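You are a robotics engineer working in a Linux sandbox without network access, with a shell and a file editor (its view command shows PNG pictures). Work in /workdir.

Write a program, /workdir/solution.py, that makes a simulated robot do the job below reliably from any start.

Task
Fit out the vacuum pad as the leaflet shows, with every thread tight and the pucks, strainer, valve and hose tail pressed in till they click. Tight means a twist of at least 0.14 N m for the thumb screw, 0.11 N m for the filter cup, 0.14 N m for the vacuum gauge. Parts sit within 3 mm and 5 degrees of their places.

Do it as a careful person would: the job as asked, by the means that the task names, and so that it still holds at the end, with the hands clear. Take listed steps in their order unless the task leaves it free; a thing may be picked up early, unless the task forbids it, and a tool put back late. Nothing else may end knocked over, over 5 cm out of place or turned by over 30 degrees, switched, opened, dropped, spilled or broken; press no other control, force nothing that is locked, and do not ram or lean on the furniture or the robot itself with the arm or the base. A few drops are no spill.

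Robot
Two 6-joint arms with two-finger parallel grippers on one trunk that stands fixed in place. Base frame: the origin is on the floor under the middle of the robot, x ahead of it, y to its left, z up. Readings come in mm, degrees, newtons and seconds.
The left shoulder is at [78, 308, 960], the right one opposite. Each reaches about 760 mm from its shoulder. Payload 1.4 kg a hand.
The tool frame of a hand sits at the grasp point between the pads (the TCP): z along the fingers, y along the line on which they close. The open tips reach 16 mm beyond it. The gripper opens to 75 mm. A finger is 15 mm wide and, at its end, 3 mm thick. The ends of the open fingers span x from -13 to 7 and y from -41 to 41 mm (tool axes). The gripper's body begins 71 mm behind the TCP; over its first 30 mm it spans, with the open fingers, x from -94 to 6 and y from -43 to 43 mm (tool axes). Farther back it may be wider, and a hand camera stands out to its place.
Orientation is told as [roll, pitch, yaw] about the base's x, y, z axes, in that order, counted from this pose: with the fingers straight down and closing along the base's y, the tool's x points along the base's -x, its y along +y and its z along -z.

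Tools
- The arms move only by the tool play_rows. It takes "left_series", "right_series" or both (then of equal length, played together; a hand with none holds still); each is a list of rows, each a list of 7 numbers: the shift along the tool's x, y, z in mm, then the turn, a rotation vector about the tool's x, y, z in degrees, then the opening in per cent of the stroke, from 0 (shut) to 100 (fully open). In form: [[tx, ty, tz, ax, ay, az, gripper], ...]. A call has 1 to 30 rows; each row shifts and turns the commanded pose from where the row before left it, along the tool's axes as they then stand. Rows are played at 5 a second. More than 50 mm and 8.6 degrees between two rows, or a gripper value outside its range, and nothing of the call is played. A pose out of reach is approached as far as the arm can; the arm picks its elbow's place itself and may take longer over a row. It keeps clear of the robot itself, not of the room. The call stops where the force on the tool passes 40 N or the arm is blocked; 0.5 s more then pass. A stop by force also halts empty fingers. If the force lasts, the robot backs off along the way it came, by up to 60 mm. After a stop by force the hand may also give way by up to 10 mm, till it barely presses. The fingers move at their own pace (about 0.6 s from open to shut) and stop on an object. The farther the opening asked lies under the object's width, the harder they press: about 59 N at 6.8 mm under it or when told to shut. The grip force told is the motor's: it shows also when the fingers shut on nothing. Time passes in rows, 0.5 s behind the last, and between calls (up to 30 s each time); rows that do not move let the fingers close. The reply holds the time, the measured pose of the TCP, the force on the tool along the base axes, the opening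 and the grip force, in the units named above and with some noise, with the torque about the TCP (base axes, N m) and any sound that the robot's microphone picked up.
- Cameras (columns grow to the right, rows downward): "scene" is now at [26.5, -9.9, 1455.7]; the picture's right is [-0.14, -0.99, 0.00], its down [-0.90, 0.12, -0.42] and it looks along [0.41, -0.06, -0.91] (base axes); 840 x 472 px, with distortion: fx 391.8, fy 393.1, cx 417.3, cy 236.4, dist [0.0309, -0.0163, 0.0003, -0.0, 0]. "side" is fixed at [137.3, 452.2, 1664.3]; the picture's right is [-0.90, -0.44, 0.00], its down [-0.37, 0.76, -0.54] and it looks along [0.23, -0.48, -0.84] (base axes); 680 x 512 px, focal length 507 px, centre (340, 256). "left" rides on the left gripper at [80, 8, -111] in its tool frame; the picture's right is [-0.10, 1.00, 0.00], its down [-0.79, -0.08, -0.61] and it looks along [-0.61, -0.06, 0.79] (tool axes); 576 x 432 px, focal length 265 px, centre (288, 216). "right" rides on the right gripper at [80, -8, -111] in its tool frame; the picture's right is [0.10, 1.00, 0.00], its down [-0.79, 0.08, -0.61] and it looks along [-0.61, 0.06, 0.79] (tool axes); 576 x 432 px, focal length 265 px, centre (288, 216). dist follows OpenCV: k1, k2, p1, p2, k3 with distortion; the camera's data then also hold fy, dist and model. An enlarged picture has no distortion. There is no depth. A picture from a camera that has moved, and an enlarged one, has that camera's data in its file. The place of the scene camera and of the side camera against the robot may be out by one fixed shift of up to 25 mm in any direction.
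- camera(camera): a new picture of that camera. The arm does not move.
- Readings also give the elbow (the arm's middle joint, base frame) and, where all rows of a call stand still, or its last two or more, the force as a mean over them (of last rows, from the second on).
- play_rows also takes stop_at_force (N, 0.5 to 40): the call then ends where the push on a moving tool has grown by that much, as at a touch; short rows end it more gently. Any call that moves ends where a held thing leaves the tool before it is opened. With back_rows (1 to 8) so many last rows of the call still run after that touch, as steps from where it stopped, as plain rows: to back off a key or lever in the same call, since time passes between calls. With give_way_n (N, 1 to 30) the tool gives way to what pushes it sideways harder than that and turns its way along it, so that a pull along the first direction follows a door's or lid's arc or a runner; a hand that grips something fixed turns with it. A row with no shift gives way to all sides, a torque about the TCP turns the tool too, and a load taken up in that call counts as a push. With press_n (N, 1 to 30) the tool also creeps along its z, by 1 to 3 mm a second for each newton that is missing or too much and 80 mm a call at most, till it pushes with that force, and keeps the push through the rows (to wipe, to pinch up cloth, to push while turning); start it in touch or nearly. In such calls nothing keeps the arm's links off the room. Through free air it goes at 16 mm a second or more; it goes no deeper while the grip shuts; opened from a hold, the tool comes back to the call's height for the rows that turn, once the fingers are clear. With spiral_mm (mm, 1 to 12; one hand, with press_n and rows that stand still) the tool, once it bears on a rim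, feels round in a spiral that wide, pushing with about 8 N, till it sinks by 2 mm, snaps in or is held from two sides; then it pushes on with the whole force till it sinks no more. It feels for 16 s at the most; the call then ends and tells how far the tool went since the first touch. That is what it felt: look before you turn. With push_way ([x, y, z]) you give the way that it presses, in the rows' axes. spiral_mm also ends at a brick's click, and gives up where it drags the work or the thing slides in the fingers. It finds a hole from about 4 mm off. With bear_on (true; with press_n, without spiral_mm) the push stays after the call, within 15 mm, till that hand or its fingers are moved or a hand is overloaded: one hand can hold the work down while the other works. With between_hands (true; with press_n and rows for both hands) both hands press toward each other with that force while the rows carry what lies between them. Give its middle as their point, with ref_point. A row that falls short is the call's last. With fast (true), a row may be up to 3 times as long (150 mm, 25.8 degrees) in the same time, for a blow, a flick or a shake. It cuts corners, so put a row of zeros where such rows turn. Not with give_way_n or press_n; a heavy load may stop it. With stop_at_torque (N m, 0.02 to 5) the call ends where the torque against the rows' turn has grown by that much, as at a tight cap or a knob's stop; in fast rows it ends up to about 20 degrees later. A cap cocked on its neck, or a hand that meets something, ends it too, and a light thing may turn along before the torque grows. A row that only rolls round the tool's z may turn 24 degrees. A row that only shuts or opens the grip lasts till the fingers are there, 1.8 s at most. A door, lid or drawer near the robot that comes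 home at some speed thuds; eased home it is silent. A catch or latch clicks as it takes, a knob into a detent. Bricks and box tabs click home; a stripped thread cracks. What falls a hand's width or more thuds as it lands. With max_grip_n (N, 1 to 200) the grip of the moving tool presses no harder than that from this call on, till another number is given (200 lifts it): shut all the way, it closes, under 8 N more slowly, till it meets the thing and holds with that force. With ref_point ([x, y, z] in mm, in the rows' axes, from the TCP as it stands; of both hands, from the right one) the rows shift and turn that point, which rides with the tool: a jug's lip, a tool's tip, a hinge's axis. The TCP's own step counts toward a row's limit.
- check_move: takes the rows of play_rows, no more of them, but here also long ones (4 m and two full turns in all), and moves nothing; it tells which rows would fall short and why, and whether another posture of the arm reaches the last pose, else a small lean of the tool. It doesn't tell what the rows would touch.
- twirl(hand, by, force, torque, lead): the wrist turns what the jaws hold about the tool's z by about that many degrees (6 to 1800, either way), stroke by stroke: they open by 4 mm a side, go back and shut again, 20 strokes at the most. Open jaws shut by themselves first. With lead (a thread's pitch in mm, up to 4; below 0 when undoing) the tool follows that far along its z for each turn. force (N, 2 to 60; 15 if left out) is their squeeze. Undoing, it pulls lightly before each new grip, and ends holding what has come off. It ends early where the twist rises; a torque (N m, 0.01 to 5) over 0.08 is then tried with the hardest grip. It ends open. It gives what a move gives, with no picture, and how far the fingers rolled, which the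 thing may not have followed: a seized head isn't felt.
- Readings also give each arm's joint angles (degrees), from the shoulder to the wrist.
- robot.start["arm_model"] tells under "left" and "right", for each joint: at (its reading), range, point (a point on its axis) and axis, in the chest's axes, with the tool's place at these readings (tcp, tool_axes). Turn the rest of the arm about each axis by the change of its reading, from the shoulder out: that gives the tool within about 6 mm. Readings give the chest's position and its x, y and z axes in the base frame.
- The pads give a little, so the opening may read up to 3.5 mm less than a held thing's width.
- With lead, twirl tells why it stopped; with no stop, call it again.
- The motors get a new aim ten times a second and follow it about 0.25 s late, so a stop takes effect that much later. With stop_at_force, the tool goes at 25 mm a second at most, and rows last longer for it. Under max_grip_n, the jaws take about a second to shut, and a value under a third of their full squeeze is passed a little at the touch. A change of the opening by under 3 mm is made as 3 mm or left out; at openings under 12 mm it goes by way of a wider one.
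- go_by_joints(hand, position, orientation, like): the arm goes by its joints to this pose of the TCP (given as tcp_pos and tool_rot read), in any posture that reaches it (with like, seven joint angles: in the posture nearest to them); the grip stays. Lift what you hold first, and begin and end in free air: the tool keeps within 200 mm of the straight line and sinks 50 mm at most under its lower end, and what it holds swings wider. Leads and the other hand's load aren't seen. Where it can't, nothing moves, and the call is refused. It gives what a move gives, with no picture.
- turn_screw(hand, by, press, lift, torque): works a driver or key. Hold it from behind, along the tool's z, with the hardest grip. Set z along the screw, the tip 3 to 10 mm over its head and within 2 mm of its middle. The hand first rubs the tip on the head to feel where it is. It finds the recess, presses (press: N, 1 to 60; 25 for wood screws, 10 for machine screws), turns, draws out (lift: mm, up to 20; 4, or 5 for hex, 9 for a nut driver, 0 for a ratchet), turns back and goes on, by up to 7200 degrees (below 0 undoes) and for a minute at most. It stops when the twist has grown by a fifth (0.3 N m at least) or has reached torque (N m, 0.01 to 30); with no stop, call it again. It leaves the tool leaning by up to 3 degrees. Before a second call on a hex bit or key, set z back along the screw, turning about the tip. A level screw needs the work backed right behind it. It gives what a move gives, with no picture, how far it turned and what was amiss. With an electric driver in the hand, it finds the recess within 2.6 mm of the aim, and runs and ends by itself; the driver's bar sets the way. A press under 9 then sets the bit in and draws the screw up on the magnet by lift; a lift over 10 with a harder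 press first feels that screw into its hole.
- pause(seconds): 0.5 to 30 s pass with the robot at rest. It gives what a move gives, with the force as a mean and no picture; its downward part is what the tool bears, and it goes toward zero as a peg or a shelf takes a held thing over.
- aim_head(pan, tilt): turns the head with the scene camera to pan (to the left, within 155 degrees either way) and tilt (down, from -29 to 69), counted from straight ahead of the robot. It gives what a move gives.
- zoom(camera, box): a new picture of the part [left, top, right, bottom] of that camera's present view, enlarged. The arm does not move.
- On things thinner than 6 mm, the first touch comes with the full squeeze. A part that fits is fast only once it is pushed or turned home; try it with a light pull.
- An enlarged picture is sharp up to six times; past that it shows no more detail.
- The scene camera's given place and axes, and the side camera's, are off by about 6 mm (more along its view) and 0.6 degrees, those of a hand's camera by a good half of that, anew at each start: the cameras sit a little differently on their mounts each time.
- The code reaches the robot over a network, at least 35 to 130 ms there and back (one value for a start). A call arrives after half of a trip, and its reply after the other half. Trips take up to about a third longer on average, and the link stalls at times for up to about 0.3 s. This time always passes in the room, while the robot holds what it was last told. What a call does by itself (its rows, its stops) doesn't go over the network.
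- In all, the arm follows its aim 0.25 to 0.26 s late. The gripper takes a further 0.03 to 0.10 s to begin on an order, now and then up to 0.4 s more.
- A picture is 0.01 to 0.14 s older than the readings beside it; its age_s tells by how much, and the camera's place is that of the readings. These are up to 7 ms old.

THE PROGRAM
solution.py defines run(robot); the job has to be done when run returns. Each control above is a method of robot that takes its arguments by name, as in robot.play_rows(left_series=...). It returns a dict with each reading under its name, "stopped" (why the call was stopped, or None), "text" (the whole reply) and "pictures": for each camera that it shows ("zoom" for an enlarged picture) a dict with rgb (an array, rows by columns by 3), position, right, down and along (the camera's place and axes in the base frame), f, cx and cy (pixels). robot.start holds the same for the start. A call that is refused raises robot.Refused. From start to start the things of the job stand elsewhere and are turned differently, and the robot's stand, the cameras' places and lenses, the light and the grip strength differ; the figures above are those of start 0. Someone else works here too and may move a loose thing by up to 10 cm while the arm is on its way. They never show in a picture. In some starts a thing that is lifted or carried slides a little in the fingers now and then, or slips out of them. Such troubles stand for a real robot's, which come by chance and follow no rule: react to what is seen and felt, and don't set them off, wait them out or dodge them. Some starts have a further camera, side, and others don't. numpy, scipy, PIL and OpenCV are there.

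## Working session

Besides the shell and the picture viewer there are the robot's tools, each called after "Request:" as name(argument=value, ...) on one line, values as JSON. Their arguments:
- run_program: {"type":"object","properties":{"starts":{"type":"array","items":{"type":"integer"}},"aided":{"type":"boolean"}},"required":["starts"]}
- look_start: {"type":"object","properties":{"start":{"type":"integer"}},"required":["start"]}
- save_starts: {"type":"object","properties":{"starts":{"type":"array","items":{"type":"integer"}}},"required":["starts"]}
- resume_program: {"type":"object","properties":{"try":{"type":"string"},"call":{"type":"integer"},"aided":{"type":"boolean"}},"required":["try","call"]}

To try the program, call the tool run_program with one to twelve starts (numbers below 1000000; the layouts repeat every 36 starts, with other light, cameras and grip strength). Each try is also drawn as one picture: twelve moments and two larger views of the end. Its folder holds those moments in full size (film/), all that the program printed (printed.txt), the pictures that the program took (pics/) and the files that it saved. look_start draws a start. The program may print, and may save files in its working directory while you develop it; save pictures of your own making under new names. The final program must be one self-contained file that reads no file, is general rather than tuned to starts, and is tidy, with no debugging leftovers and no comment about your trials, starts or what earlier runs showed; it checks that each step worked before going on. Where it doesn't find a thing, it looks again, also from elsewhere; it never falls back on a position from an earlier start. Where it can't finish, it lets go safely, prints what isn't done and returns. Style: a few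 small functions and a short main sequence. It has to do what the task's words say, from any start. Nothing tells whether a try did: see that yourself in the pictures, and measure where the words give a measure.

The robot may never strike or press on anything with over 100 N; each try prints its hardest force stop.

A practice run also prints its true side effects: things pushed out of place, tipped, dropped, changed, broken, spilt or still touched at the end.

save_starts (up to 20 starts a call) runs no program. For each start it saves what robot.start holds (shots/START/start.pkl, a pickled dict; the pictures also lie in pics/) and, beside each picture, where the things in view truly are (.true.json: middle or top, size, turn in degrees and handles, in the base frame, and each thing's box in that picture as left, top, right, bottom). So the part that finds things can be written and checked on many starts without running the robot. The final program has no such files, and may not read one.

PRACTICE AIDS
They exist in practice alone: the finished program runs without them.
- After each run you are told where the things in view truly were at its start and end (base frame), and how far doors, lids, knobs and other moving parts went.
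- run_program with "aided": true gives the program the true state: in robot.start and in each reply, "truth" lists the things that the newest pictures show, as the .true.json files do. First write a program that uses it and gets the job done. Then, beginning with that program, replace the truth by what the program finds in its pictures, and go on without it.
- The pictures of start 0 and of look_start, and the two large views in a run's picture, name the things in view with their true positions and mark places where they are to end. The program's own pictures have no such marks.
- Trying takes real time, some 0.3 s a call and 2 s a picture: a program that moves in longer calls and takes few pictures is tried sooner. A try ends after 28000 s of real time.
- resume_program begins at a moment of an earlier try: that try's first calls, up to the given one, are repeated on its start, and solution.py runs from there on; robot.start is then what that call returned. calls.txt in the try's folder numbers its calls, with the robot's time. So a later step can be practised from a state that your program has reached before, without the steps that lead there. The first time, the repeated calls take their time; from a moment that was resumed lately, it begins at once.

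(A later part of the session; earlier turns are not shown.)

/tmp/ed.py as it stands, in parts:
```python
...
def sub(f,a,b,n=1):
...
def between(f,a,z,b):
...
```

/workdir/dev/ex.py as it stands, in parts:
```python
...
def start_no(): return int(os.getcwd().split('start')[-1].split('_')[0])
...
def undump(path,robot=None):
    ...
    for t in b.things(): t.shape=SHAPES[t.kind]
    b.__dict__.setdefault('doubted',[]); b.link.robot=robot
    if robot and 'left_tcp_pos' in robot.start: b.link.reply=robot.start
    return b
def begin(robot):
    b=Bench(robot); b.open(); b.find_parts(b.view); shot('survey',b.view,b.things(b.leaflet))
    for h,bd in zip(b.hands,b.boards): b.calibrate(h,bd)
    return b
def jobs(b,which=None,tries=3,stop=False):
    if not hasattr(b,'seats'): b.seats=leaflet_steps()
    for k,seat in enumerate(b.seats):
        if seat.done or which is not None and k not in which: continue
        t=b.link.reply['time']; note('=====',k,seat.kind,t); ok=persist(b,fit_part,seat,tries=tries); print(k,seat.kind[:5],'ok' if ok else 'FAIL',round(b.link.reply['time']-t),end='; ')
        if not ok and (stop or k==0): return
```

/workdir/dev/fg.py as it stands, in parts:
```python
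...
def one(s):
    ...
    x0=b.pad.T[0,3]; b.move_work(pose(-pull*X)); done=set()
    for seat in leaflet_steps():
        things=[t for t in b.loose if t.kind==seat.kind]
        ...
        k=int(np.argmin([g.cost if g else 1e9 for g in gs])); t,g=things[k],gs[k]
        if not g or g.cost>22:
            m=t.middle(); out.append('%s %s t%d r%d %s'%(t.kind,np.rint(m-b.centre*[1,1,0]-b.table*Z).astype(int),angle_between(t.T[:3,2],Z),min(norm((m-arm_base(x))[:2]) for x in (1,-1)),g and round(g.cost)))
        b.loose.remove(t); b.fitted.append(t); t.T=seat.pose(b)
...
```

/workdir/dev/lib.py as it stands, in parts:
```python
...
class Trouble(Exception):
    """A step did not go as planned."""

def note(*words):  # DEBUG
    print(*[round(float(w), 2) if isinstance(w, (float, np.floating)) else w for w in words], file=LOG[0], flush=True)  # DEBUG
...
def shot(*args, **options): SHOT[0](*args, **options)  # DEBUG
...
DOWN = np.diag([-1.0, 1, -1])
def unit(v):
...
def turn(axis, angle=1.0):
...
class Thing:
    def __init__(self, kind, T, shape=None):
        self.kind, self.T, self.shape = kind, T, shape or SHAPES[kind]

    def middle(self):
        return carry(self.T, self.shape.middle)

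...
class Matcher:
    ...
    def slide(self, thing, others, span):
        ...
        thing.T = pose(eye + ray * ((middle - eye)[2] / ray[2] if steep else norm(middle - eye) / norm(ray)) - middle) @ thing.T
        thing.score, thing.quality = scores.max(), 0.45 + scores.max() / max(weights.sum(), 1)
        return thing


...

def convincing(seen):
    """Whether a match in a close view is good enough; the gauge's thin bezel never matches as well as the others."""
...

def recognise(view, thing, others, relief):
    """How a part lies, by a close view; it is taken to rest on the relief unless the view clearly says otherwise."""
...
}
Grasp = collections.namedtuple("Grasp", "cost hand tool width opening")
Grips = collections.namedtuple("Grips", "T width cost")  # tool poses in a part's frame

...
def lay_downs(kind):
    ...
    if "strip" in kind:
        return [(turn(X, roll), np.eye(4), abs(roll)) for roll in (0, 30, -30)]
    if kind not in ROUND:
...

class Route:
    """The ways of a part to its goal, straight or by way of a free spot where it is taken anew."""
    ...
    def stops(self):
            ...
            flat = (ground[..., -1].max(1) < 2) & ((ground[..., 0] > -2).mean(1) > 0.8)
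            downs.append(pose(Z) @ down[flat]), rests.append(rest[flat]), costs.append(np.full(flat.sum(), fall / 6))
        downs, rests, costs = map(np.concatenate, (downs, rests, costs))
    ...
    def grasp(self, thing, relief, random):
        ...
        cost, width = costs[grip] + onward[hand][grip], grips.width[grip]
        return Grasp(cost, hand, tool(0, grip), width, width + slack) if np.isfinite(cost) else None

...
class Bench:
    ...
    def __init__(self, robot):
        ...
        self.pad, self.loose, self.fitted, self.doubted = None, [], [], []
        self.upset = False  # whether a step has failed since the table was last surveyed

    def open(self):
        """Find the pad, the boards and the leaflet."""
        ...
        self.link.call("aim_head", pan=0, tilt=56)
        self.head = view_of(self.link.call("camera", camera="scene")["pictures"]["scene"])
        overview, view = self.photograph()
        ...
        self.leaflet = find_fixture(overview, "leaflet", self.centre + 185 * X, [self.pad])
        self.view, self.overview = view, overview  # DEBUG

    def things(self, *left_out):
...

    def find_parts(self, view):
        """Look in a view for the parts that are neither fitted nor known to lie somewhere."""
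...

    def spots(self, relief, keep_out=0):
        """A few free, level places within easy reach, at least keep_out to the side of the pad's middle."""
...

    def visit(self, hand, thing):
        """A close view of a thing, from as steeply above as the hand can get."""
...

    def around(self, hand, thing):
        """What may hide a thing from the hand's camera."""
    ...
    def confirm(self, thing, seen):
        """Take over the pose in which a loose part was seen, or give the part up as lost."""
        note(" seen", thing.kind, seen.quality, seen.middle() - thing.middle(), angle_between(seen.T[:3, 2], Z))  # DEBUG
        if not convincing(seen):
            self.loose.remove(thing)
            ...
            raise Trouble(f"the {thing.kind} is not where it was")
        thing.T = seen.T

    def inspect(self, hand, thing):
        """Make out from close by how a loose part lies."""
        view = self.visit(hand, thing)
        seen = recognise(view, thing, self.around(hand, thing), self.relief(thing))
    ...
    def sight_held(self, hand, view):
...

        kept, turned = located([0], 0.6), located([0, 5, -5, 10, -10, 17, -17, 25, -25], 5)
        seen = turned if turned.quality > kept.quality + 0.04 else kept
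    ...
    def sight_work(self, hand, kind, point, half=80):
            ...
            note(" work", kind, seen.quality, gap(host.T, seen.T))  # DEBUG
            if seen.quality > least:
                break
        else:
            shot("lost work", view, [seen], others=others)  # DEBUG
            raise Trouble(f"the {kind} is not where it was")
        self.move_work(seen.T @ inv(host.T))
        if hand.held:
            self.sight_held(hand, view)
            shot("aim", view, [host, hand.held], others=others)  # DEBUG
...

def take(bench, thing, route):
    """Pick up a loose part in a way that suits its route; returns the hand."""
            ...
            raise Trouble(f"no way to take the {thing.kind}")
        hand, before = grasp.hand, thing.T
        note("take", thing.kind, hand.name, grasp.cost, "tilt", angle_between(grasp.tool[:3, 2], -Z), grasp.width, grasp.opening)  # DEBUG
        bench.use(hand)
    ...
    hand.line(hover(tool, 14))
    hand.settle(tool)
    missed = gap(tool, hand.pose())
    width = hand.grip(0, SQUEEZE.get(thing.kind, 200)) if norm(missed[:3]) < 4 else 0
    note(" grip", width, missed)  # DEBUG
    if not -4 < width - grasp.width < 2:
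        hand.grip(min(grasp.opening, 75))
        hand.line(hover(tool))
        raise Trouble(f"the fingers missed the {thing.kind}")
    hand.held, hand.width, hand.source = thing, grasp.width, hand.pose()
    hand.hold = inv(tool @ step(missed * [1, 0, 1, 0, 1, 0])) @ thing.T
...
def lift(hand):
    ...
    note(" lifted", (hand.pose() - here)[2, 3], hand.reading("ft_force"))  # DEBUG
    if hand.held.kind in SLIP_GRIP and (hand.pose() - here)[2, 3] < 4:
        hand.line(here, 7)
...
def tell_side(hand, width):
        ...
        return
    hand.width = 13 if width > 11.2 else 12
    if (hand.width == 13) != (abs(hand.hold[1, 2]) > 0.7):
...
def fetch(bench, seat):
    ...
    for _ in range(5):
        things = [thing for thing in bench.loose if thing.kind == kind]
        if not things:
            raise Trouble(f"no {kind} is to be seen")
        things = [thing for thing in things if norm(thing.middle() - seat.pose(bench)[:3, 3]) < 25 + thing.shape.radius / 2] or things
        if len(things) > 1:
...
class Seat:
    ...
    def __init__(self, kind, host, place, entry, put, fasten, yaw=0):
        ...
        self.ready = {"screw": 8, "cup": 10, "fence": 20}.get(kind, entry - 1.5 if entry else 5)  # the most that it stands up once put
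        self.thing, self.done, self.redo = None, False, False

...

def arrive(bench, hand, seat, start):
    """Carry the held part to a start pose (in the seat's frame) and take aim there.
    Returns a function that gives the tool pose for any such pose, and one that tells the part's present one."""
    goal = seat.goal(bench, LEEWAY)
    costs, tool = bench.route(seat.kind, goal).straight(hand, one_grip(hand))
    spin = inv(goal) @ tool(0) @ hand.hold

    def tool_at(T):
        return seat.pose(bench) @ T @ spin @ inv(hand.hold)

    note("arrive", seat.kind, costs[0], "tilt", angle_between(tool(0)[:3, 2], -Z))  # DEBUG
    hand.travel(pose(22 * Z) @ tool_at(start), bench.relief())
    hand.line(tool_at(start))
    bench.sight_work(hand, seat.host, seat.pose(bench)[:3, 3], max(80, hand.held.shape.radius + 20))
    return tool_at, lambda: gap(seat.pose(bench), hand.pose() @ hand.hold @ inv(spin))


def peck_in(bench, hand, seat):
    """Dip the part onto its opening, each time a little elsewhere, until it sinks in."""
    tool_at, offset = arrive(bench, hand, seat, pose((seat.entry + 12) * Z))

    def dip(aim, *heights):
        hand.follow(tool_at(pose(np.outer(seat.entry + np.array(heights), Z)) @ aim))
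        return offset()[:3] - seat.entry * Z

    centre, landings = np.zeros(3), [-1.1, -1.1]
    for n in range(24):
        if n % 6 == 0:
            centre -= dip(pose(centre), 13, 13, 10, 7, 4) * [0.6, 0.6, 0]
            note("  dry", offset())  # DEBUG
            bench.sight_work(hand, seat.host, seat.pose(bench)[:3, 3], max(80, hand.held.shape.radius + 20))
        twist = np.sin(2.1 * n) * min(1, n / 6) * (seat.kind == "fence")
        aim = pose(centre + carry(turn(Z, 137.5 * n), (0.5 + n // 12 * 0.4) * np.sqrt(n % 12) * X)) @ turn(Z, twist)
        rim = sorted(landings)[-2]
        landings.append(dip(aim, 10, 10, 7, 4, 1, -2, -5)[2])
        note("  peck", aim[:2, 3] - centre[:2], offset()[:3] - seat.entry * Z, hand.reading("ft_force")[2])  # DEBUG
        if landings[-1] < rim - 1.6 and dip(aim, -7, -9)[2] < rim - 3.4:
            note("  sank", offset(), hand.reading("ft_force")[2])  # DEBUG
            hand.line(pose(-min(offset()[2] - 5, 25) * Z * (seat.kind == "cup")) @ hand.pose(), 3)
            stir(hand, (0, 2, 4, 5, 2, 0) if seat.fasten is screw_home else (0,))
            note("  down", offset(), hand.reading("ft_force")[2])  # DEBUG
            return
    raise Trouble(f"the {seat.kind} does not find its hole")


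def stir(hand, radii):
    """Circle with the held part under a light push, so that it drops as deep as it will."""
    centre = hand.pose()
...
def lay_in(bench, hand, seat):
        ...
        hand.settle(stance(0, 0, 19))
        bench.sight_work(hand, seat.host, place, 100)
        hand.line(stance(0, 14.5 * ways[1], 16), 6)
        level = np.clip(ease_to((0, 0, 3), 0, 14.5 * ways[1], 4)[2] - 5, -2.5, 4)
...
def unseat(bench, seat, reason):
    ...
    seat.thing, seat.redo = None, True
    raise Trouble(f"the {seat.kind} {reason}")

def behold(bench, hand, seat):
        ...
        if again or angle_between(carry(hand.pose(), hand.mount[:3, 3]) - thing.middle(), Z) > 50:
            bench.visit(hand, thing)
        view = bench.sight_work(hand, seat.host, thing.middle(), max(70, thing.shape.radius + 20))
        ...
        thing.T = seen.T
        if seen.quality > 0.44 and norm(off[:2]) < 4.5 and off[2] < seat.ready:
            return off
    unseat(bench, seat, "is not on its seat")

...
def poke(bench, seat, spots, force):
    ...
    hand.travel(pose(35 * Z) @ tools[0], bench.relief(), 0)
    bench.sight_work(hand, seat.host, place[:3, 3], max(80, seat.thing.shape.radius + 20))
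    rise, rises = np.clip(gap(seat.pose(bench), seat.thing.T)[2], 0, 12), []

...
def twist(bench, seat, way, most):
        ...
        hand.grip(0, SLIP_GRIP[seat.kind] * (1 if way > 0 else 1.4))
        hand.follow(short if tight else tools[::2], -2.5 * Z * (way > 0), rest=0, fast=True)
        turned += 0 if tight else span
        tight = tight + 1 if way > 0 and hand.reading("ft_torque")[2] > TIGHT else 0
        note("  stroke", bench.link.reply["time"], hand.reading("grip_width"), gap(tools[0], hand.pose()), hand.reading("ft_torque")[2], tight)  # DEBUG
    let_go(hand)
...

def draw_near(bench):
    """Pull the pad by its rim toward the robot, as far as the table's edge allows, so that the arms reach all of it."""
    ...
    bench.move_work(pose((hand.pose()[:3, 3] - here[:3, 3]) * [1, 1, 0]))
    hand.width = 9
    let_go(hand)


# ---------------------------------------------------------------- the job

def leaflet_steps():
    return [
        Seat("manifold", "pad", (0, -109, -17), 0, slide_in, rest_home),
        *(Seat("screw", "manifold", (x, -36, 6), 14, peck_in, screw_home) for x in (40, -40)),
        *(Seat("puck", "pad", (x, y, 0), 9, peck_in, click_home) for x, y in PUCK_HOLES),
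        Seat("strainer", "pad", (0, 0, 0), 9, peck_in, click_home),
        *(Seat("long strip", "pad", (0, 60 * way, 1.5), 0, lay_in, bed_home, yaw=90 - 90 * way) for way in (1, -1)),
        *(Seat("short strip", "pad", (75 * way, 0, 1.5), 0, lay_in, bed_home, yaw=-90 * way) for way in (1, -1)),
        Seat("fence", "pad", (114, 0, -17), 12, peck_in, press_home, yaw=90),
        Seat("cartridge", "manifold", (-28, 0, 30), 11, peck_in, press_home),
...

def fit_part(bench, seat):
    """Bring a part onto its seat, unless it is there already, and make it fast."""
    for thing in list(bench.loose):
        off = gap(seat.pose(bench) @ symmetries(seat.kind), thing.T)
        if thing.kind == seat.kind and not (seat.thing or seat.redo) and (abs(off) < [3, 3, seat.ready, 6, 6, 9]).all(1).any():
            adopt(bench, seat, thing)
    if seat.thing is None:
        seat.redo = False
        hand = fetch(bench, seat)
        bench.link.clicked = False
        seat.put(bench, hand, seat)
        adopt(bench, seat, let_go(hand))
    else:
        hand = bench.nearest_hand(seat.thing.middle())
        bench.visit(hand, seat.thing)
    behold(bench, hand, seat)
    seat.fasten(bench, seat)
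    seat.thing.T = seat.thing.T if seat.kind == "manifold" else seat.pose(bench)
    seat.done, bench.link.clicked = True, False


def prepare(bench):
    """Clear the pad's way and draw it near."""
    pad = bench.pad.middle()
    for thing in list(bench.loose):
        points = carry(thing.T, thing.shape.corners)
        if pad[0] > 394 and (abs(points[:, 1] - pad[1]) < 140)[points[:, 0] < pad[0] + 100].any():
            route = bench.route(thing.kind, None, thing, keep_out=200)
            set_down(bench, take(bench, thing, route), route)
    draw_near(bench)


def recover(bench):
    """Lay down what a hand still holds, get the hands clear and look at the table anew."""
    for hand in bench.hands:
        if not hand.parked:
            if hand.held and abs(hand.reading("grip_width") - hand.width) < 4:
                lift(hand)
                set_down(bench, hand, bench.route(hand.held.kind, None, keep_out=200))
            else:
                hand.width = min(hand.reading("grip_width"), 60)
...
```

View /workdir/pics/m.png

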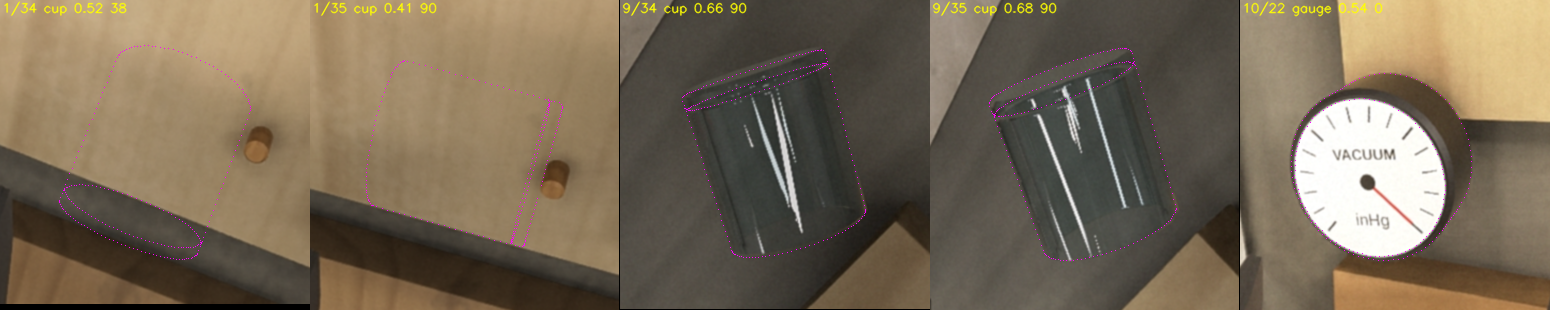

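```bash
cd /workdir; cat dev/ed.py; cat > dev/p_b.py <<'E'
from ed import *
sub('a_','''def note(''','''class Misfit(Trouble):
    """A part does not sit on its seat, while all else is as it was."""


def note(''')
sub('b_','''        self.kind, self.T, self.shape = kind, T, shape or SHAPES[kind]
''','''        self.kind, self.T, self.shape = kind, T, shape or SHAPES[kind]
        self.score = self.quality = self.shown = 0  # how well it matched a picture, and how much of its outline showed
        self.threaded = False  # whether it has been turned into a thread
''')
sub('c_','''        thing.score, thing.quality = scores.max(), 0.45 + scores.max() / max(weights.sum(), 1)
''','''        thing.score, thing.shown = scores.max(), weights.sum()
        thing.quality = 0.45 + thing.score / max(thing.shown, 1)
''')
between('d_','def convincing','def recognise','''def convincing(seen, leniency):
    """Whether a match in a close view is good enough; the gauge's thin bezel never matches as well as the others."""
    return seen.quality > (0.45 if seen.kind == "gauge" else 0.56) - leniency and seen.shown > 1.5 * seen.shape.radius


''')
# ---- planning
sub('f_','"cost hand tool width opening"','"cost effort hand tool width opening"')
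sub('f_','''Grips = collections''','''Push = collections.namedtuple("Push", "cost hand tool shift")
Grips = collections''')
sub('f_','''return Grasp(cost, hand, tool(0, grip)''','''return Grasp(cost, costs[grip], hand, tool(0, grip)''')
sub('f_','''[(turn(X, roll), np.eye(4), abs(roll)) for roll in (0, 30, -30)]''','''[(turn(X, roll), turn(X, rest), abs(roll - rest)) for roll, rest in ((0, 0), (30, 0), (-30, 0), (90, 90))]''')
sub('f_','''            downs.append(pose(Z) @ down[flat]), rests''','''            clearance = 1 + fall / 7 * ("strip" in self.kind)
            downs.append(pose(clearance * Z) @ down[flat]), rests''')
sub('f_','''class Route:''','''TIP_SIDES = np.array([side for z, half, back in ((14, 3.3, -8), (7, 4.3, -14), (-6, 6.1, -26)) for side in (
    ([0, 0.99, 0.14], [0, half, z]), ([0, -0.99, 0.14], [0, -half, z]), (X, [6, 0, z]), ([-0.73, 0, 0.68], [back, 0, z]))])


def behind(thing, heading, random, count=2500):
    """Tool poses with a side of the shut fingers just behind a part, to push it along the heading, and how ill each does."""
    attitudes = turn(random.normal(0, 38, (count, 3)) * [1, 1, 0]) @ turn(Z, random.uniform(0, 360, count)) @ pose(axes=DOWN)
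    normals, spots = np.moveaxis(TIP_SIDES[random.integers(len(TIP_SIDES), size=count)], 1, 0)
    x, y, z = carry(attitudes, normals[:, None])[:, 0].T
    askew = random.uniform(-20, 20, count)
    attitudes = turn(Z, np.degrees(np.arctan2(heading[1], heading[0]) - np.arctan2(y, x)) + askew) @ attitudes
    points = carry(thing.T, thing.shape.skin) - thing.middle()
    points = points[abs(points @ np.cross(Z, heading)) < 6]
    ahead = carry(attitudes, normals[:, None])[:, 0] @ points.T
    weights = np.exp(ahead.min(1, keepdims=True) - ahead)
    touch = thing.middle() + weights @ points / weights.sum(1, keepdims=True)
    fine = (z < 0.2) & (z > -0.93) & (attitudes[:, 2, 2] < -0.25)
    return (pose(touch - 7 * heading) @ attitudes @ pose(-spots))[fine], (4 * z ** 2 + (askew / 15) ** 2 + (spots[:, 2] > 10))[fine]


class Route:''')
open('/workdir/src/f_plan.py','r+').read()
s=open('/workdir/src/f_plan.py').read().rstrip('\n')+'''

    def prospects(self, thing, shifts):
        """Roughly what it would cost to take a part, were it moved by each of the shifts."""
        grips = grips_for(self.kind)
        some = Grips(*(column[::len(grips.T) // 130 + 1] for column in grips))
        places = pose(shifts) @ levelled(thing)
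        costs = [40 + abs(norm((thing.middle() + shifts - arm_base(hand.side))[:, :2], axis=1) - 370) / 4 for hand in self.hands]
        for hand in self.hands:
            onward = some.cost + np.minimum(self.straight(hand, some)[0], RESTAGE)
            costs.append((ways(hand, self.kind, some, places, self.relief, 16)[0] + onward).min(1))
        return np.min(costs, 0)

    def push(self, thing, relief, bounds, random):
        """The best way to shove a part over level ground, within bounds, to where it is easier to take; or None."""
        points, middle = carry(thing.T, thing.shape.skin), thing.middle()
        shifts = SPINS[:, None, :3, 0] * np.arange(5, 141, 5)[:, None]
        free = self.relief.depth(points + shifts[:, :, None]).max(-1) < max(self.relief.depth(points).max(), 0) + 1.5
        free &= abs(self.relief.under(middle + shifts)[..., 0] - self.relief.under(middle)[0]) < 7
        free &= ((middle + shifts >= np.minimum(bounds[0], middle)) & (middle + shifts <= np.maximum(bounds[1], middle))).all(-1)
        shifts, free = shifts[:, 3::4], free.cumprod(1)[:, 3::4] > 0
        hopes, best = np.full(free.shape, np.inf), Push(np.inf, None, None, None)
        hopes[free] = self.prospects(thing, shifts[free]) + norm(shifts[free], axis=1) / 30
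        for k in np.argsort(hopes.min(1)):
            if hopes[k].min() + 1 > best.cost:
                break
            tools, flaws = behind(thing, unit(shifts[k, 0]), random)
            for hand in self.hands:
                costs = tool_costs(hand, tools, [0], relief)
                for shift, hope in zip(shifts[k, free[k]], hopes[k]):
                    fine = np.isfinite(costs)
                    costs[fine] = np.maximum(costs[fine], tool_costs(hand, pose(shift) @ tools[fine], [0], self.relief))
                    pick = (costs + flaws).argmin()
                    if hope + (costs + flaws)[pick] / 2 < best.cost:
                        best = Push(hope + (costs + flaws)[pick] / 2, hand, tools[pick], shift)
        return best if best.hand else None


'''
open('/workdir/src/f_plan.py','w').write(s)
# ---- bench
sub('g_','''        self.upset = False  # whether a step has failed since the table was last surveyed
''','''        self.upset = False  # whether the table has to be surveyed anew
        self.failures = self.misses = 0  # how often the present step has failed, and how often by a missed grip
''')
between('g_','    def open(self)','        self.head = view_of','''    def open(self, pan, tilt):
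        """Find the pad, the boards, the leaflet and the parts with the head turned so."""
        for hand in self.hands:
            hand.park()
        self.link.call("aim_head", pan=pan, tilt=tilt)
''')
sub('g_','''        self.view, self.overview = view, overview  # DEBUG
''','''        self.bounds = self.centre + [[40 - TABLE_EDGE, -520, -99], [300, 520, 99]]  # where a part is safe on the table
        self.view, self.overview = view, overview  # DEBUG
        self.find_parts(view)
''')
between('g_','    def find_parts','    def spots','''    def find_parts(self, view, hidden=(), strictness=0):
        """Look in a view for the parts that are neither fitted nor known to lie somewhere."""
        ground = [self.pad, *self.boards]
        relief = Relief(ground + self.fitted, self.table)
        points = view.on_level(np.mgrid[:view.size[0], :view.size[1]].T, self.table + 5) - self.centre
        free = (points[..., 0] > 5 - TABLE_EDGE) & (points[..., 0] < 330) & (abs(points[..., 1]) < 560)
        free &= ~cover(view, [self.leaflet, *hidden], 5) & (cv2.erode(view.rgb.max(2), np.ones((9, 9))) > 0)
        maps = clue_maps(view, view.scale(view.on_level(view.size / 2, self.table)))
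        maps["whiter"] *= ~cover(view, [Thing("plate", self.pad.T)], 2)
        for kind, part in PARTS.items():
            for _ in range(part.count - sum(thing.kind == kind for thing in self.loose + self.fitted)):
                taken = self.loose + self.fitted
                clue = sum(maps[name] for name in part.clues) * (free & ~cover(view, taken, 2))
                thing = find_part(view, kind, clue, ground, relief, taken, [other for other in self.doubted if other.kind == kind])
                if thing and thing.quality > strictness * part.sure:
                    self.loose.append(thing)
                    note("found", kind, thing.quality, thing.middle() - self.table * Z, angle_between(thing.T[:3, 2], Z))  # DEBUG

    def scout(self, kind):
        """Look for a part all over the table with the hands' cameras."""
        self.loose = [thing for thing in self.loose if thing.kind != kind or thing.quality > PARTS[kind].sure]
        for y, x in itertools.product((-420, -220, 0, 220, 420), (-110, 100)):
            if any(thing.kind == kind for thing in self.loose):
                return
            point = self.centre + [x, y, 10]
            hand = self.nearest_hand(point)
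            self.find_parts(self.visit(hand, point, 100), hand.fingers(), 1)
        raise Trouble(f"no {kind} is to be seen")

''')
between('g_','    def visit','    def around','''    def visit(self, hand, point, radius):
        """A close view of what lies within a radius of a point, from as steeply above as the hand can get."""
        relief = self.relief()
        poses = self.outlooks(hand, point, 150 + radius + np.array([0, 40]), 55, relief)
        if not len(poses):
            raise Trouble(f"the place is out of the {hand.name} hand's sight")
        slant = angle_between((poses @ hand.mount)[:, :3, 3] - point, Z)
        way = abs(hand.reach(poses)[0] - hand.joints()).max(1) / (6 + 30 * self.failures)
        self.use(hand)
        hand.travel(poses[(abs(slant - 30).clip(4) + way).argmin()], relief, 60)
        return hand.look(point, radius + 28)

''')
sub('g_','''        if not convincing(seen):''','''        if not convincing(seen, min(0.02 * self.failures, 0.1)):''')
sub('g_','''        thing.T = seen.T

    def inspect''','''        twins = seen.T @ turn(X, [0, 90] if "strip" in thing.kind else [0])
        thing.T, thing.quality = max(twins, key=lambda T: abs(T[:3, 2] @ thing.T[:3, 2])), seen.quality

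    def inspect''')
sub('g_','''note(" seen", thing.kind, seen.quality,''','''note(" seen", thing.kind, seen.quality, seen.shown / seen.shape.radius,''')
sub('g_','view = self.visit(hand, thing)','view = self.visit(hand, thing.middle(), thing.shape.radius)')
sub('g_','[0, 5, -5, 10, -10, 17, -17, 25, -25]','[0, 5, -5, 10, -10, 17, -17, 25, -25, 34, -34, 44, -44]')
between('g_','''            if seen.quality > least:
                break''','''        if hand.held:
            self.sight_held''','''            if seen.quality > least:
                self.move_work(seen.T @ inv(host.T))
                break
        else:
            shot("lost work", view, [seen], others=others)  # DEBUG
            if not self.failures:
                raise Trouble(f"the {kind} is not where it was")
''')
# ---- skills
between('h_','def take(','        hand, before = grasp.hand','''def shove(bench, thing, push):
    """Slide a part over the table with the shut fingers, in stretches so short that nothing heavy gives way."""
    hand, heading = push.hand, unit(push.shift)
    note("shove", thing.kind, hand.name, push.cost, push.shift, "tilt", angle_between(push.tool[:3, 2], -Z))  # DEBUG
    bench.use(hand)
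    hand.travel(pose(HOVER * Z) @ push.tool, bench.relief(), 0)
    hand.line(pose(14 * Z) @ push.tool)
    hand.settle(push.tool, 2.5)
    for distance in np.arange(7, norm(push.shift) + 8, 10):
        hand.line(pose(distance * heading) @ push.tool, 3, push=0.5 * WEIGHTS.get(thing.kind, 0) * heading, rest=0)
        gone = (hand.pose() - push.tool)[:3, 3] @ heading
        note("  gone", distance, (hand.pose() - push.tool)[:3, 3], hand.reading("ft_force"))  # DEBUG
        if gone < distance - 18:
            break
    thing.T = pose(max(gone - 7, 0) * heading) @ thing.T
    hand.line(pose(-4 * heading) @ hand.pose(), 4, rest=0)
    hand.line(pose(HOVER * Z) @ hand.pose(), 10)


def plan_grasp(bench, thing, route):
    """A grasp on a part; one that lies too awkwardly for that is shoved elsewhere instead."""
    grasp = route.grasp(thing, bench.relief(thing), bench.random)
    if grasp and grasp.effort + 5 * bench.misses < 15:
        return grasp
    push = route.push(thing, bench.relief(), bench.bounds, bench.random)
    note("awkward", grasp and grasp.effort, push and push.cost, route.prospects(thing, np.zeros((1, 3))))  # DEBUG
    if push and not (grasp and push.cost > grasp.effort + 5 * bench.misses):
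        shove(bench, thing, push)
        bench.misses = 0
        raise Trouble(f"the {thing.kind} had to be shoved")
    if not grasp:
        raise Trouble(f"there is no way to take the {thing.kind}")
    return grasp


def take(bench, thing, route):
    """Pick up a loose part in a way that suits its route; returns the hand."""
    grasp = route.grasp(thing, bench.relief(thing), bench.random)
    bench.inspect(grasp.hand if grasp else bench.nearest_hand(thing.middle()), thing)
    for _ in range(4):
        grasp = plan_grasp(bench, thing, route)
''')
sub('h_','grasp.cost, "tilt"','grasp.cost, grasp.effort, "tilt"')
sub('h_','''        hand.line(hover(tool))
        raise Trouble(f"the fingers''','''        hand.line(hover(tool))
        bench.misses += 1
        raise Trouble(f"the fingers''')
sub('h_','if hand.held.kind in SLIP_GRIP and','if hand.held.threaded and')
sub('h_','width > 11.2','width > 11.15')
sub('h_','''    hand.settle(tool)
    let_go(hand).T = rest''','''    hand.settle(tool)
    held, resting = (carry(T, hand.held.shape.corners)[:, 2].min() for T in (tool @ hand.hold, rest))
    hand.line(pose((resting - held) * Z) @ tool, 1.5)
    let_go(hand).T = rest''')
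between('h_','''        things = [thing for thing in bench.loose if thing.kind == kind]''','''        things = [thing for thing in things if norm''','''        doubts = sum(thing.kind == kind for thing in bench.doubted[-3:])
        if (doubts == 3 and bench.failures % 2) or not any(thing.kind == kind for thing in bench.loose):
            bench.scout(kind)
        things = [thing for thing in bench.loose if thing.kind == kind]
''')
between('h_','''    goal = seat.goal(bench, LEEWAY)
    costs''','def stir','''    def tool_at(T):
        return seat.pose(bench) @ T @ spin @ inv(hand.hold)

    for _ in range(3):
        goal, hold = seat.goal(bench, LEEWAY), hand.hold
        costs, tool = bench.route(seat.kind, goal).straight(hand, one_grip(hand))
        if np.isinf(costs[0]):
            raise Trouble(f"the {seat.kind} lies badly in the fingers")
        spin = inv(goal) @ tool(0) @ hand.hold
        note("arrive", seat.kind, costs[0], "tilt", angle_between(tool(0)[:3, 2], -Z))  # DEBUG
        hand.travel(pose(22 * Z) @ tool_at(start), bench.relief())
        hand.line(tool_at(start))
        take_aim(bench, hand, seat)
        if norm(gap(hold, hand.hold)[3:]) < 8:
            break
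    return tool_at, lambda: gap(seat.pose(bench), hand.pose() @ hand.hold @ inv(spin))


def peck_in(bench, hand, seat):
    """Dip the part onto its opening, each time a little elsewhere, until it sinks in."""
    def dip(aim, *heights):
        hand.follow(tool_at(pose(np.outer(seat.entry + np.array(heights), Z)) @ aim))
        return offset()[:3] - seat.entry * Z

    landings = [-1.1, -1.1]
    for n in range(24):
        if n % 8 == 0:
            tool_at, offset = arrive(bench, hand, seat, pose((seat.entry + 12) * Z))
            centre = dip(np.eye(4), 13, 13, 10, 7, 4) * [-0.6, -0.6, 0]
            note("  dry", offset())  # DEBUG
        if n % 4 == 0:
            take_aim(bench, hand, seat)
        skew = np.sin(2.1 * n) * min(1, n / 6) * (seat.kind == "fence")
        aim = pose(centre + carry(turn(Z, 137.5 * n), (0.55 + n // 8 * 0.25) * np.sqrt(n % 8) * X)) @ turn(Z, skew)
        rim = sorted(landings)[-2]
        landings.append(dip(aim, 10, 10, 7, 4, 1, -2, -5)[2])
        note("  peck", aim[:2, 3] - centre[:2], offset()[:3] - seat.entry * Z, hand.reading("ft_force")[2])  # DEBUG
        if landings[-1] < rim - 1.6 and dip(aim, -7, -9)[2] < rim - 3.4:
            break
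    else:
        raise Trouble(f"the {seat.kind} does not find its hole")
    note("  sank", offset(), hand.reading("ft_force")[2])  # DEBUG
    hand.line(pose(-min(offset()[2] - 5, 25) * Z * (seat.kind == "cup")) @ hand.pose(), 3)
    stir(hand, (0, 2, 4, 5, 2, 0) if seat.fasten is screw_home else (0,))
    for aside in 2.5 * SPINS[np.arange(8) * 9 % 24, :3, 0]:
        if offset()[2] > seat.ready - 1.7 and seat.fasten is screw_home:
            dip(pose(aside) @ aim, *(offset()[2] - seat.entry + np.array([2.5, 2.5, 0, -3])))
            note("   jog", offset())  # DEBUG
    note("  down", offset(), hand.reading("ft_force")[2])  # DEBUG


''')
sub('h_','''def arrive(''','''def take_aim(bench, hand, seat):
    bench.sight_work(hand, seat.host, seat.pose(bench)[:3, 3], max(80, SHAPES[seat.kind].radius + 20))


def arrive(''')
sub('h_','''        bench.sight_work(hand, seat.host, place, 100)
''','''        take_aim(bench, hand, seat)
''')
sub('h_','''    bench.sight_work(hand, seat.host, place[:3, 3], max(80, seat.thing.shape.radius + 20))
''','''    take_aim(bench, hand, seat)
''')
sub('h_','''    raise Trouble(f"the {seat.kind} {reason}")''','''    raise Misfit(f"the {seat.kind} {reason}")''')
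sub('h_','bench.visit(hand, thing)','bench.visit(hand, thing.middle(), thing.shape.radius)')
sub('h_','''        thing.T = seen.T
        if seen.quality > 0.44 and norm(off[:2]) < 4.5 and off[2] < seat.ready:
            return off''','''        if seen.quality > 0.44 and norm(off[:2]) < 4.5 and off[2] < seat.ready:
            thing.T = seen.T
            return off''')
between('h_','''        hand.follow(short if tight''','''        note("  stroke"''','''        seat.thing.threaded = True
        try:
            hand.follow(short if tight else tools[::2], -2.5 * Z * (way > 0), rest=0, fast=True)
            resisted = hand.reading("ft_torque")[2] > TIGHT
        except Trouble as trouble:
            if "left the tool" not in str(trouble):
                raise
            resisted = not tight  # the fingers slipped on it; a short stroke tells whether it is tight
        turned += 0 if tight else span
        tight = tight + 1 if way > 0 and resisted else 0
''')
between('h_','def draw_near','    rims =','''def free_run(bench, thing, margin):
    """How far the pad may be drawn toward the robot before it comes within a margin (mm) of a loose part."""
    runs = np.arange(0, 200, 5)
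    points = carry(inv(bench.pad.T), carry(thing.T, thing.shape.skin) + runs[:, None, None] * X) - bench.pad.shape.middle
    met = (abs(points) < np.ptp(bench.pad.shape.corners, axis=0) / 2 + margin)[..., :2].all(-1).any(-1)
    return runs[met].min(initial=999)


def wanted_pull(bench):
    """How far the pad is to come toward the robot, so that the arms reach all of it; the table's edge sets a limit."""
    pull = min(bench.pad.T[0, 3] - 360, carry(bench.pad.T, bench.pad.shape.corners)[:, 0].min() - bench.bounds[0, 0] + 85)
    return pull if pull > 20 else 0


def clear_away(bench, things):
    for thing in things:
        route = bench.route(thing.kind, None, thing, keep_out=200)
        set_down(bench, take(bench, thing, route), route)


def clear_way(bench):
    pull = wanted_pull(bench)
    clear_away(bench, [thing for thing in bench.loose if pull and free_run(bench, thing, 2) < pull + 15])


def draw_near(bench):
    """Pull the pad by its rim toward the robot."""
    pull = min(wanted_pull(bench), *(free_run(bench, thing, -4) - 10 for thing in bench.loose))
    if pull < 20:
        return
''')
sub('h_','''    hand.width = 9
    let_go(hand)
''','''    hand.width = 9
    let_go(hand)
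    bench.survey()
    if wanted_pull(bench) > 30:
        raise Trouble("the pad did not come near enough")

''')
s=open('/workdir/src/i_main.py').read()
s=s[:s.index('def fit_part')].replace('''def leaflet_steps():
    return [''','''def leaflet_steps():
    """The seats in the leaflet's order; the long strips come again, as the short ones may have nudged them."""
    longs = [Seat("long strip", "pad", (0, 60 * way, 1.5), 0, lay_in, bed_home, yaw=90 - 90 * way) for way in (1, -1)]
    shorts = [Seat("short strip", "pad", (75 * way, 0, 1.5), 0, lay_in, bed_home, yaw=-90 * way) for way in (1, -1)]
    return [''')
a,b=s.index('        *(Seat("long strip"'),s.index('        Seat("fence"')
s=s[:a]+'        *longs, *shorts, *longs,\n'+s[b:]+'''def fit_part(bench, seat):
    """Bring a part onto its seat, unless it is there already, and make it fast."""
    clear_away(bench, [thing for thing in bench.loose if thing.kind != seat.kind and not free_run(bench, thing, -12)])
    for thing in list(bench.loose):
        off = gap(seat.pose(bench) @ symmetries(seat.kind), thing.T)
        if thing.kind == seat.kind and not (seat.thing or seat.redo) and (abs(off) < [3, 3, seat.ready, 6, 6, 9]).all(1).any():
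            adopt(bench, seat, thing)
    if seat.thing is None:
        seat.redo = False
        hand = fetch(bench, seat)
        bench.link.clicked = False
        seat.put(bench, hand, seat)
        adopt(bench, seat, let_go(hand))
    else:
        hand = bench.nearest_hand(seat.thing.middle())
        bench.visit(hand, seat.thing.middle(), seat.thing.shape.radius)
    behold(bench, hand, seat)
    seat.fasten(bench, seat)
    seat.thing.T = seat.thing.T if seat.kind == "manifold" else seat.pose(bench)
    bench.link.clicked = False


def stand_back(bench):
    """Lay down what a hand still holds and get the hands clear."""
    for hand in bench.hands:
        if hand.held and abs(hand.reading("grip_width") - hand.width) < 4:
            lift(hand)
            set_down(bench, hand, bench.route(hand.held.kind, None, keep_out=200))
        elif not hand.parked:
            hand.width = min(hand.reading("grip_width"), 60)
            let_go(hand)
    for hand in bench.hands:
        hand.park(bench.relief())


def persist(bench, action, *arguments, tries=10):
    """Do something, looking anew and trying again after trouble; returns the last trouble if it can't be done."""
    bench.misses = 0
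    for bench.failures in range(tries):
        try:
            if bench.upset:
                stand_back(bench)
                bench.survey()
            bench.upset = False
            return action(bench, *arguments)
        except (Trouble, ValueError, IndexError) as trouble:
            bench.upset, last = not isinstance(trouble, Misfit), trouble
            note("TROUBLE", trouble, bench.link.reply["time"])  # DEBUG
            if not isinstance(trouble, Trouble): note(__import__("traceback").format_exc())  # DEBUG
    return last


def get_ready(robot):
    """Find the work, with the head turned further ways if need be, and tie both arms to it; None if that fails."""
    for pan, tilt in (0, 56), (0, 48), (20, 56), (-20, 56):
        bench = Bench(robot)
        try:
            bench.open(pan, tilt)
            for hand, board in zip(bench.hands, bench.boards):
                bench.calibrate(hand, board)
            return bench
        except Trouble as trouble:
            print(f"Looking again: {trouble}")


def run(robot):
    bench, seats = get_ready(robot), leaflet_steps()
    if bench is None:
        return print("Not done: the work could not be made out, so nothing is fitted")
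    persist(bench, clear_way)
    persist(bench, draw_near, tries=3)
    for number, seat in enumerate(seats):
        note("=====", number, seat.kind, bench.link.reply["time"])  # DEBUG
        trouble = persist(bench, fit_part, seat)
        if trouble:
            print(f"Not done, because {trouble}:", ", ".join(left.kind for left in dict.fromkeys(seats[number:])))
            break
    persist(bench, stand_back, tries=3)
'''
open('/workdir/src/i_main.py','w').write(s)
sub('h_','self.thing, self.done, self.redo = None, False, False','self.thing, self.redo = None, False')
E
cd dev; python3 p_b.py; cd ..; cat > build.py <<'E'
import glob,sys,re
src=''.join(open(f).read() for f in sorted(glob.glob('/workdir/src/*.py')))
open('/workdir/dev/lib.py','w').write(src)
final=re.sub(r'\n{4,}','\n\n\n',''.join(l for l in src.splitlines(True) if '# DEBUG' not in l))
open('/workdir/dev/final.py','w').write(final)
E
python3 build.py; python3 - <<'E'
s=open('/workdir/dev/ex.py').read()
s=s[:s.index('def begin')]+'''def begin(robot):
    b=get_ready(robot); shot('survey',b.view,b.things(b.leaflet)); return b
def prepare(b):
    note('===== clear'); r=persist(b,clear_way); note('===== draw'); print('prep',r,persist(b,draw_near,tries=3),round(b.link.reply['time']),end='; ')
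def jobs(b,which=None,tries=6,stop=False):
    if not hasattr(b,'seats'): b.seats=leaflet_steps()
    for k,seat in enumerate(b.seats):
        if which is not None and k not in which: continue
        t=b.link.reply['time']; note('=====',k,seat.kind,t); r=persist(b,fit_part,seat,tries=tries); print(k,seat.kind[:5],'FAIL %s'%r if r else 'ok',b.failures or '',round(b.link.reply['time']-t),end='; ')
        if r and (stop or k==0): return
'''
s=s.replace("b.__dict__.setdefault('doubted',[]);","b.__dict__.setdefault('doubted',[]); b.failures=b.misses=0; b.bounds=b.centre+[[40-TABLE_EDGE,-520,-99],[300,520,99]]\n    for t in b.things(): t.__dict__.setdefault('threaded',False)\n   ")
open('/workdir/dev/ex.py','w').write(s)
s=open('/workdir/dev/fg.py').read()
s=s.replace("if not g or g.cost>22:","if not g or g.effort>13:\n            t1=time.process_time(); r=b.route(seat.kind,seat.goal(b),t); p=r.push(t,b.relief(),b.bounds,b.random)").replace("g and round(g.cost)))","g and round(g.effort))+(' -> %.0f %s tilt%d (%ds)'%(p.cost,p.shift[:2].round(),angle_between(p.tool[:3,2],-Z),time.process_time()-t1) if p else ' NOPUSH'))")
open('/workdir/dev/fg.py','w').write(s)
E
OMP_NUM_THREADS=1 timeout 570 python3 dev/fg.py
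```

```text
import sys
def sub(f,a,b,n=1):
    p='/workdir/src/'+[x for x in __import__('os').listdir('/workdir/src') if x.startswith(f)][0]; s=open(p).read()
    assert s.count(a)==n,(f,s.count(a),a[:70]); open(p,'w').write(s.replace(a,b))
def between(f,a,z,b):
    p='/workdir/src/'+[x for x in __import__('os').listdir('/workdir/src') if x.startswith(f)][0]; s=open(p).read()
    assert s.count(a)==1,(f,s.count(a),a[:70]); i=s.index(a); j=s.index(z,i+len(a)) if z else len(s); open(p,'w').write(s[:i]+b+s[j:])multiprocessing.pool.RemoteTraceback: 
"""
Traceback (most recent call last):
  File "/workdir/dev/fg.py", line 13, in one
    k=int(np.argmin([g.cost if g else 1e9 for g in gs])); t,g=things[k],gs[k]
          ~~~~~~~~~^^^^^^^^^^^^^^^^^^^^^^^^^^^^^^^^^^^^
ValueError: attempt to get argmin of an empty sequence
"""

The above exception was the direct cause of the following exception:

Traceback (most recent call last):
  File "/workdir/dev/fg.py", line 21, in <module>
    for r in p.imap(one,[int(a) for a in sys.argv[1:]] or range(24)): print(*r,flush=True)
             ~~~~~~^^^^^^^^^^^^^^^^^^^^^^^^^^^^^^^^^^^^^^^^^^^^^^^^^
ValueError: attempt to get argmin of an empty sequence
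```

```bash
cd /workdir; sed -i 's/for seat in leaflet_steps():/for seat in dict.fromkeys(leaflet_steps()):/' dev/fg.py; OMP_NUM_THREADS=1 timeout 570 python3 dev/fg.py 2>&1 | tail -30 | cut -c1-330
```

```text
0 x466-106 9s strainer [-128 -123    8] t179 r292 None NOPUSH
1 x499-123 15s short strip [-103  156    6] t0 r350 None -> 34 [-20.   0.] tilt18 (0s); gauge [ 234 -288   21] t1 r701 None -> 27 [ -0. -60.] tilt54 (0s); hose tail [-117 -151    7] t90 r435 17 -> 51 [-40.   0.] tilt19 (0s)
2 x467-107 9s 
3 x499-124 23s manifold [  99 -331   38] t0 r556 None -> 7 [-60.   0.] tilt25 (0s)
4 x447-87 17s 
5 x424-64 9s hose tail [ -99 -148    7] t90 r308 None -> 46 [60.  0.] tilt5 (0s)
6 x506-116 9s cartridge [198 -53   9] t89 r681 None -> 27 [-10. -39.] tilt57 (0s); hose tail [ -69 -147    7] t90 r402 19 -> 26 [100.   0.] tilt13 (0s)
7 x445-85 17s long strip [-153  269    6] t2 r241 13 -> 69 [ -0. -40.] tilt3 (0s)
8 x411-51 15s 
9 x360-0 20s puck [-148  391    7] t51 r171 None -> 17 [50. 87.] tilt23 (0s); cup [-173 -174   18] t89 r158 16 -> 57 [  0. 140.] tilt14 (0s); hose tail [  41 -156    9] t74 r366 None -> 20 [120.   0.] tilt13 (0s)
10 x587-124 22s 
11 x489-128 14s 
12 x402-42 10s screw [ -91 -407    8] t77 r298 None -> 13 [ 58. -16.] tilt7 (0s)
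13 x387-27 9s puck [-152  340    8] t0 r171 None -> 9 [ 0. 80.] tilt10 (0s)
14 x476-116 11s 
15 x476-116 24s 
16 x492-110 15s 
17 x437-77 18s hose tail [ -94 -150    7] t90 r317 None -> 45 [60.  0.] tilt11 (0s)
18 x442-82 16s 
19 x459-99 12s screw [-116 -408    8] t78 r325 14 -> 15 [-39. -10.] tilt6 (0s); hose tail [ -78 -149    9] t74 r357 22 -> 20 [120.   0.] tilt19 (0s)
20 x395-35 17s 
21 x423-63 11s hose tail [ -44 -153    7] t91 r335 None -> 26 [-80.   0.] tilt6 (0s)
22 x425-65 14s puck [-119  154    7] t51 r319 14 -> 8 [-20.   0.] tilt6 (0s)
23 x395-35 17s puck [-158  330    9] t90 r195 19 -> 20 [  0. 100.] tilt6 (0s)
```

```bash
cd /workdir; cat > dev/p_c.py <<'E'
from ed import *
sub('f_','np.arange(5, 141, 5)','np.arange(5, 221, 5)')
sub('h_','''    pull = wanted_pull(bench)
    clear_away(bench, [thing for thing in bench.loose if pull and free_run(bench, thing, 2) < pull + 15])''','''    """Move the parts that lie before the pad, or in the gaps beside it, to free spots."""
    pull, near = wanted_pull(bench), [thing for thing in bench.loose if thing.middle()[0] < bench.pad.middle()[0] + 20]
    clear_away(bench, [thing for thing in near if pull and free_run(bench, thing, 8) < pull + 10])''')
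E
cd dev; python3 p_c.py; cd ..; python3 build.py; cat >> dev/ex.py <<'E'
def grab(b,kind,key=lambda t:t.middle()[0]):
    t=b.link.reply['time']; note('===== grab',kind,t)
    r=persist(b,lambda b: clear_away(b,[max((x for x in b.loose if x.kind==kind),key=key)]),tries=6); print('grab',kind,r or 'ok',b.failures,round(b.link.reply['time']-t),end='; ')
E
cat > solution.py <<'E'
import sys; sys.path.insert(0,'/workdir/dev')
from ex import *
@safe
def run(robot):
    s=start_no(); b=begin(robot); prepare(b)
    if s==1: grab(b,'gauge')
    if s==3: jobs(b,[0])
    if s==6: grab(b,'cartridge'); jobs(b,[8,9,10,11])
    if s==5: grab(b,'hose tail')
    persist(b,stand_back)
E
```

```text
(no output)
```

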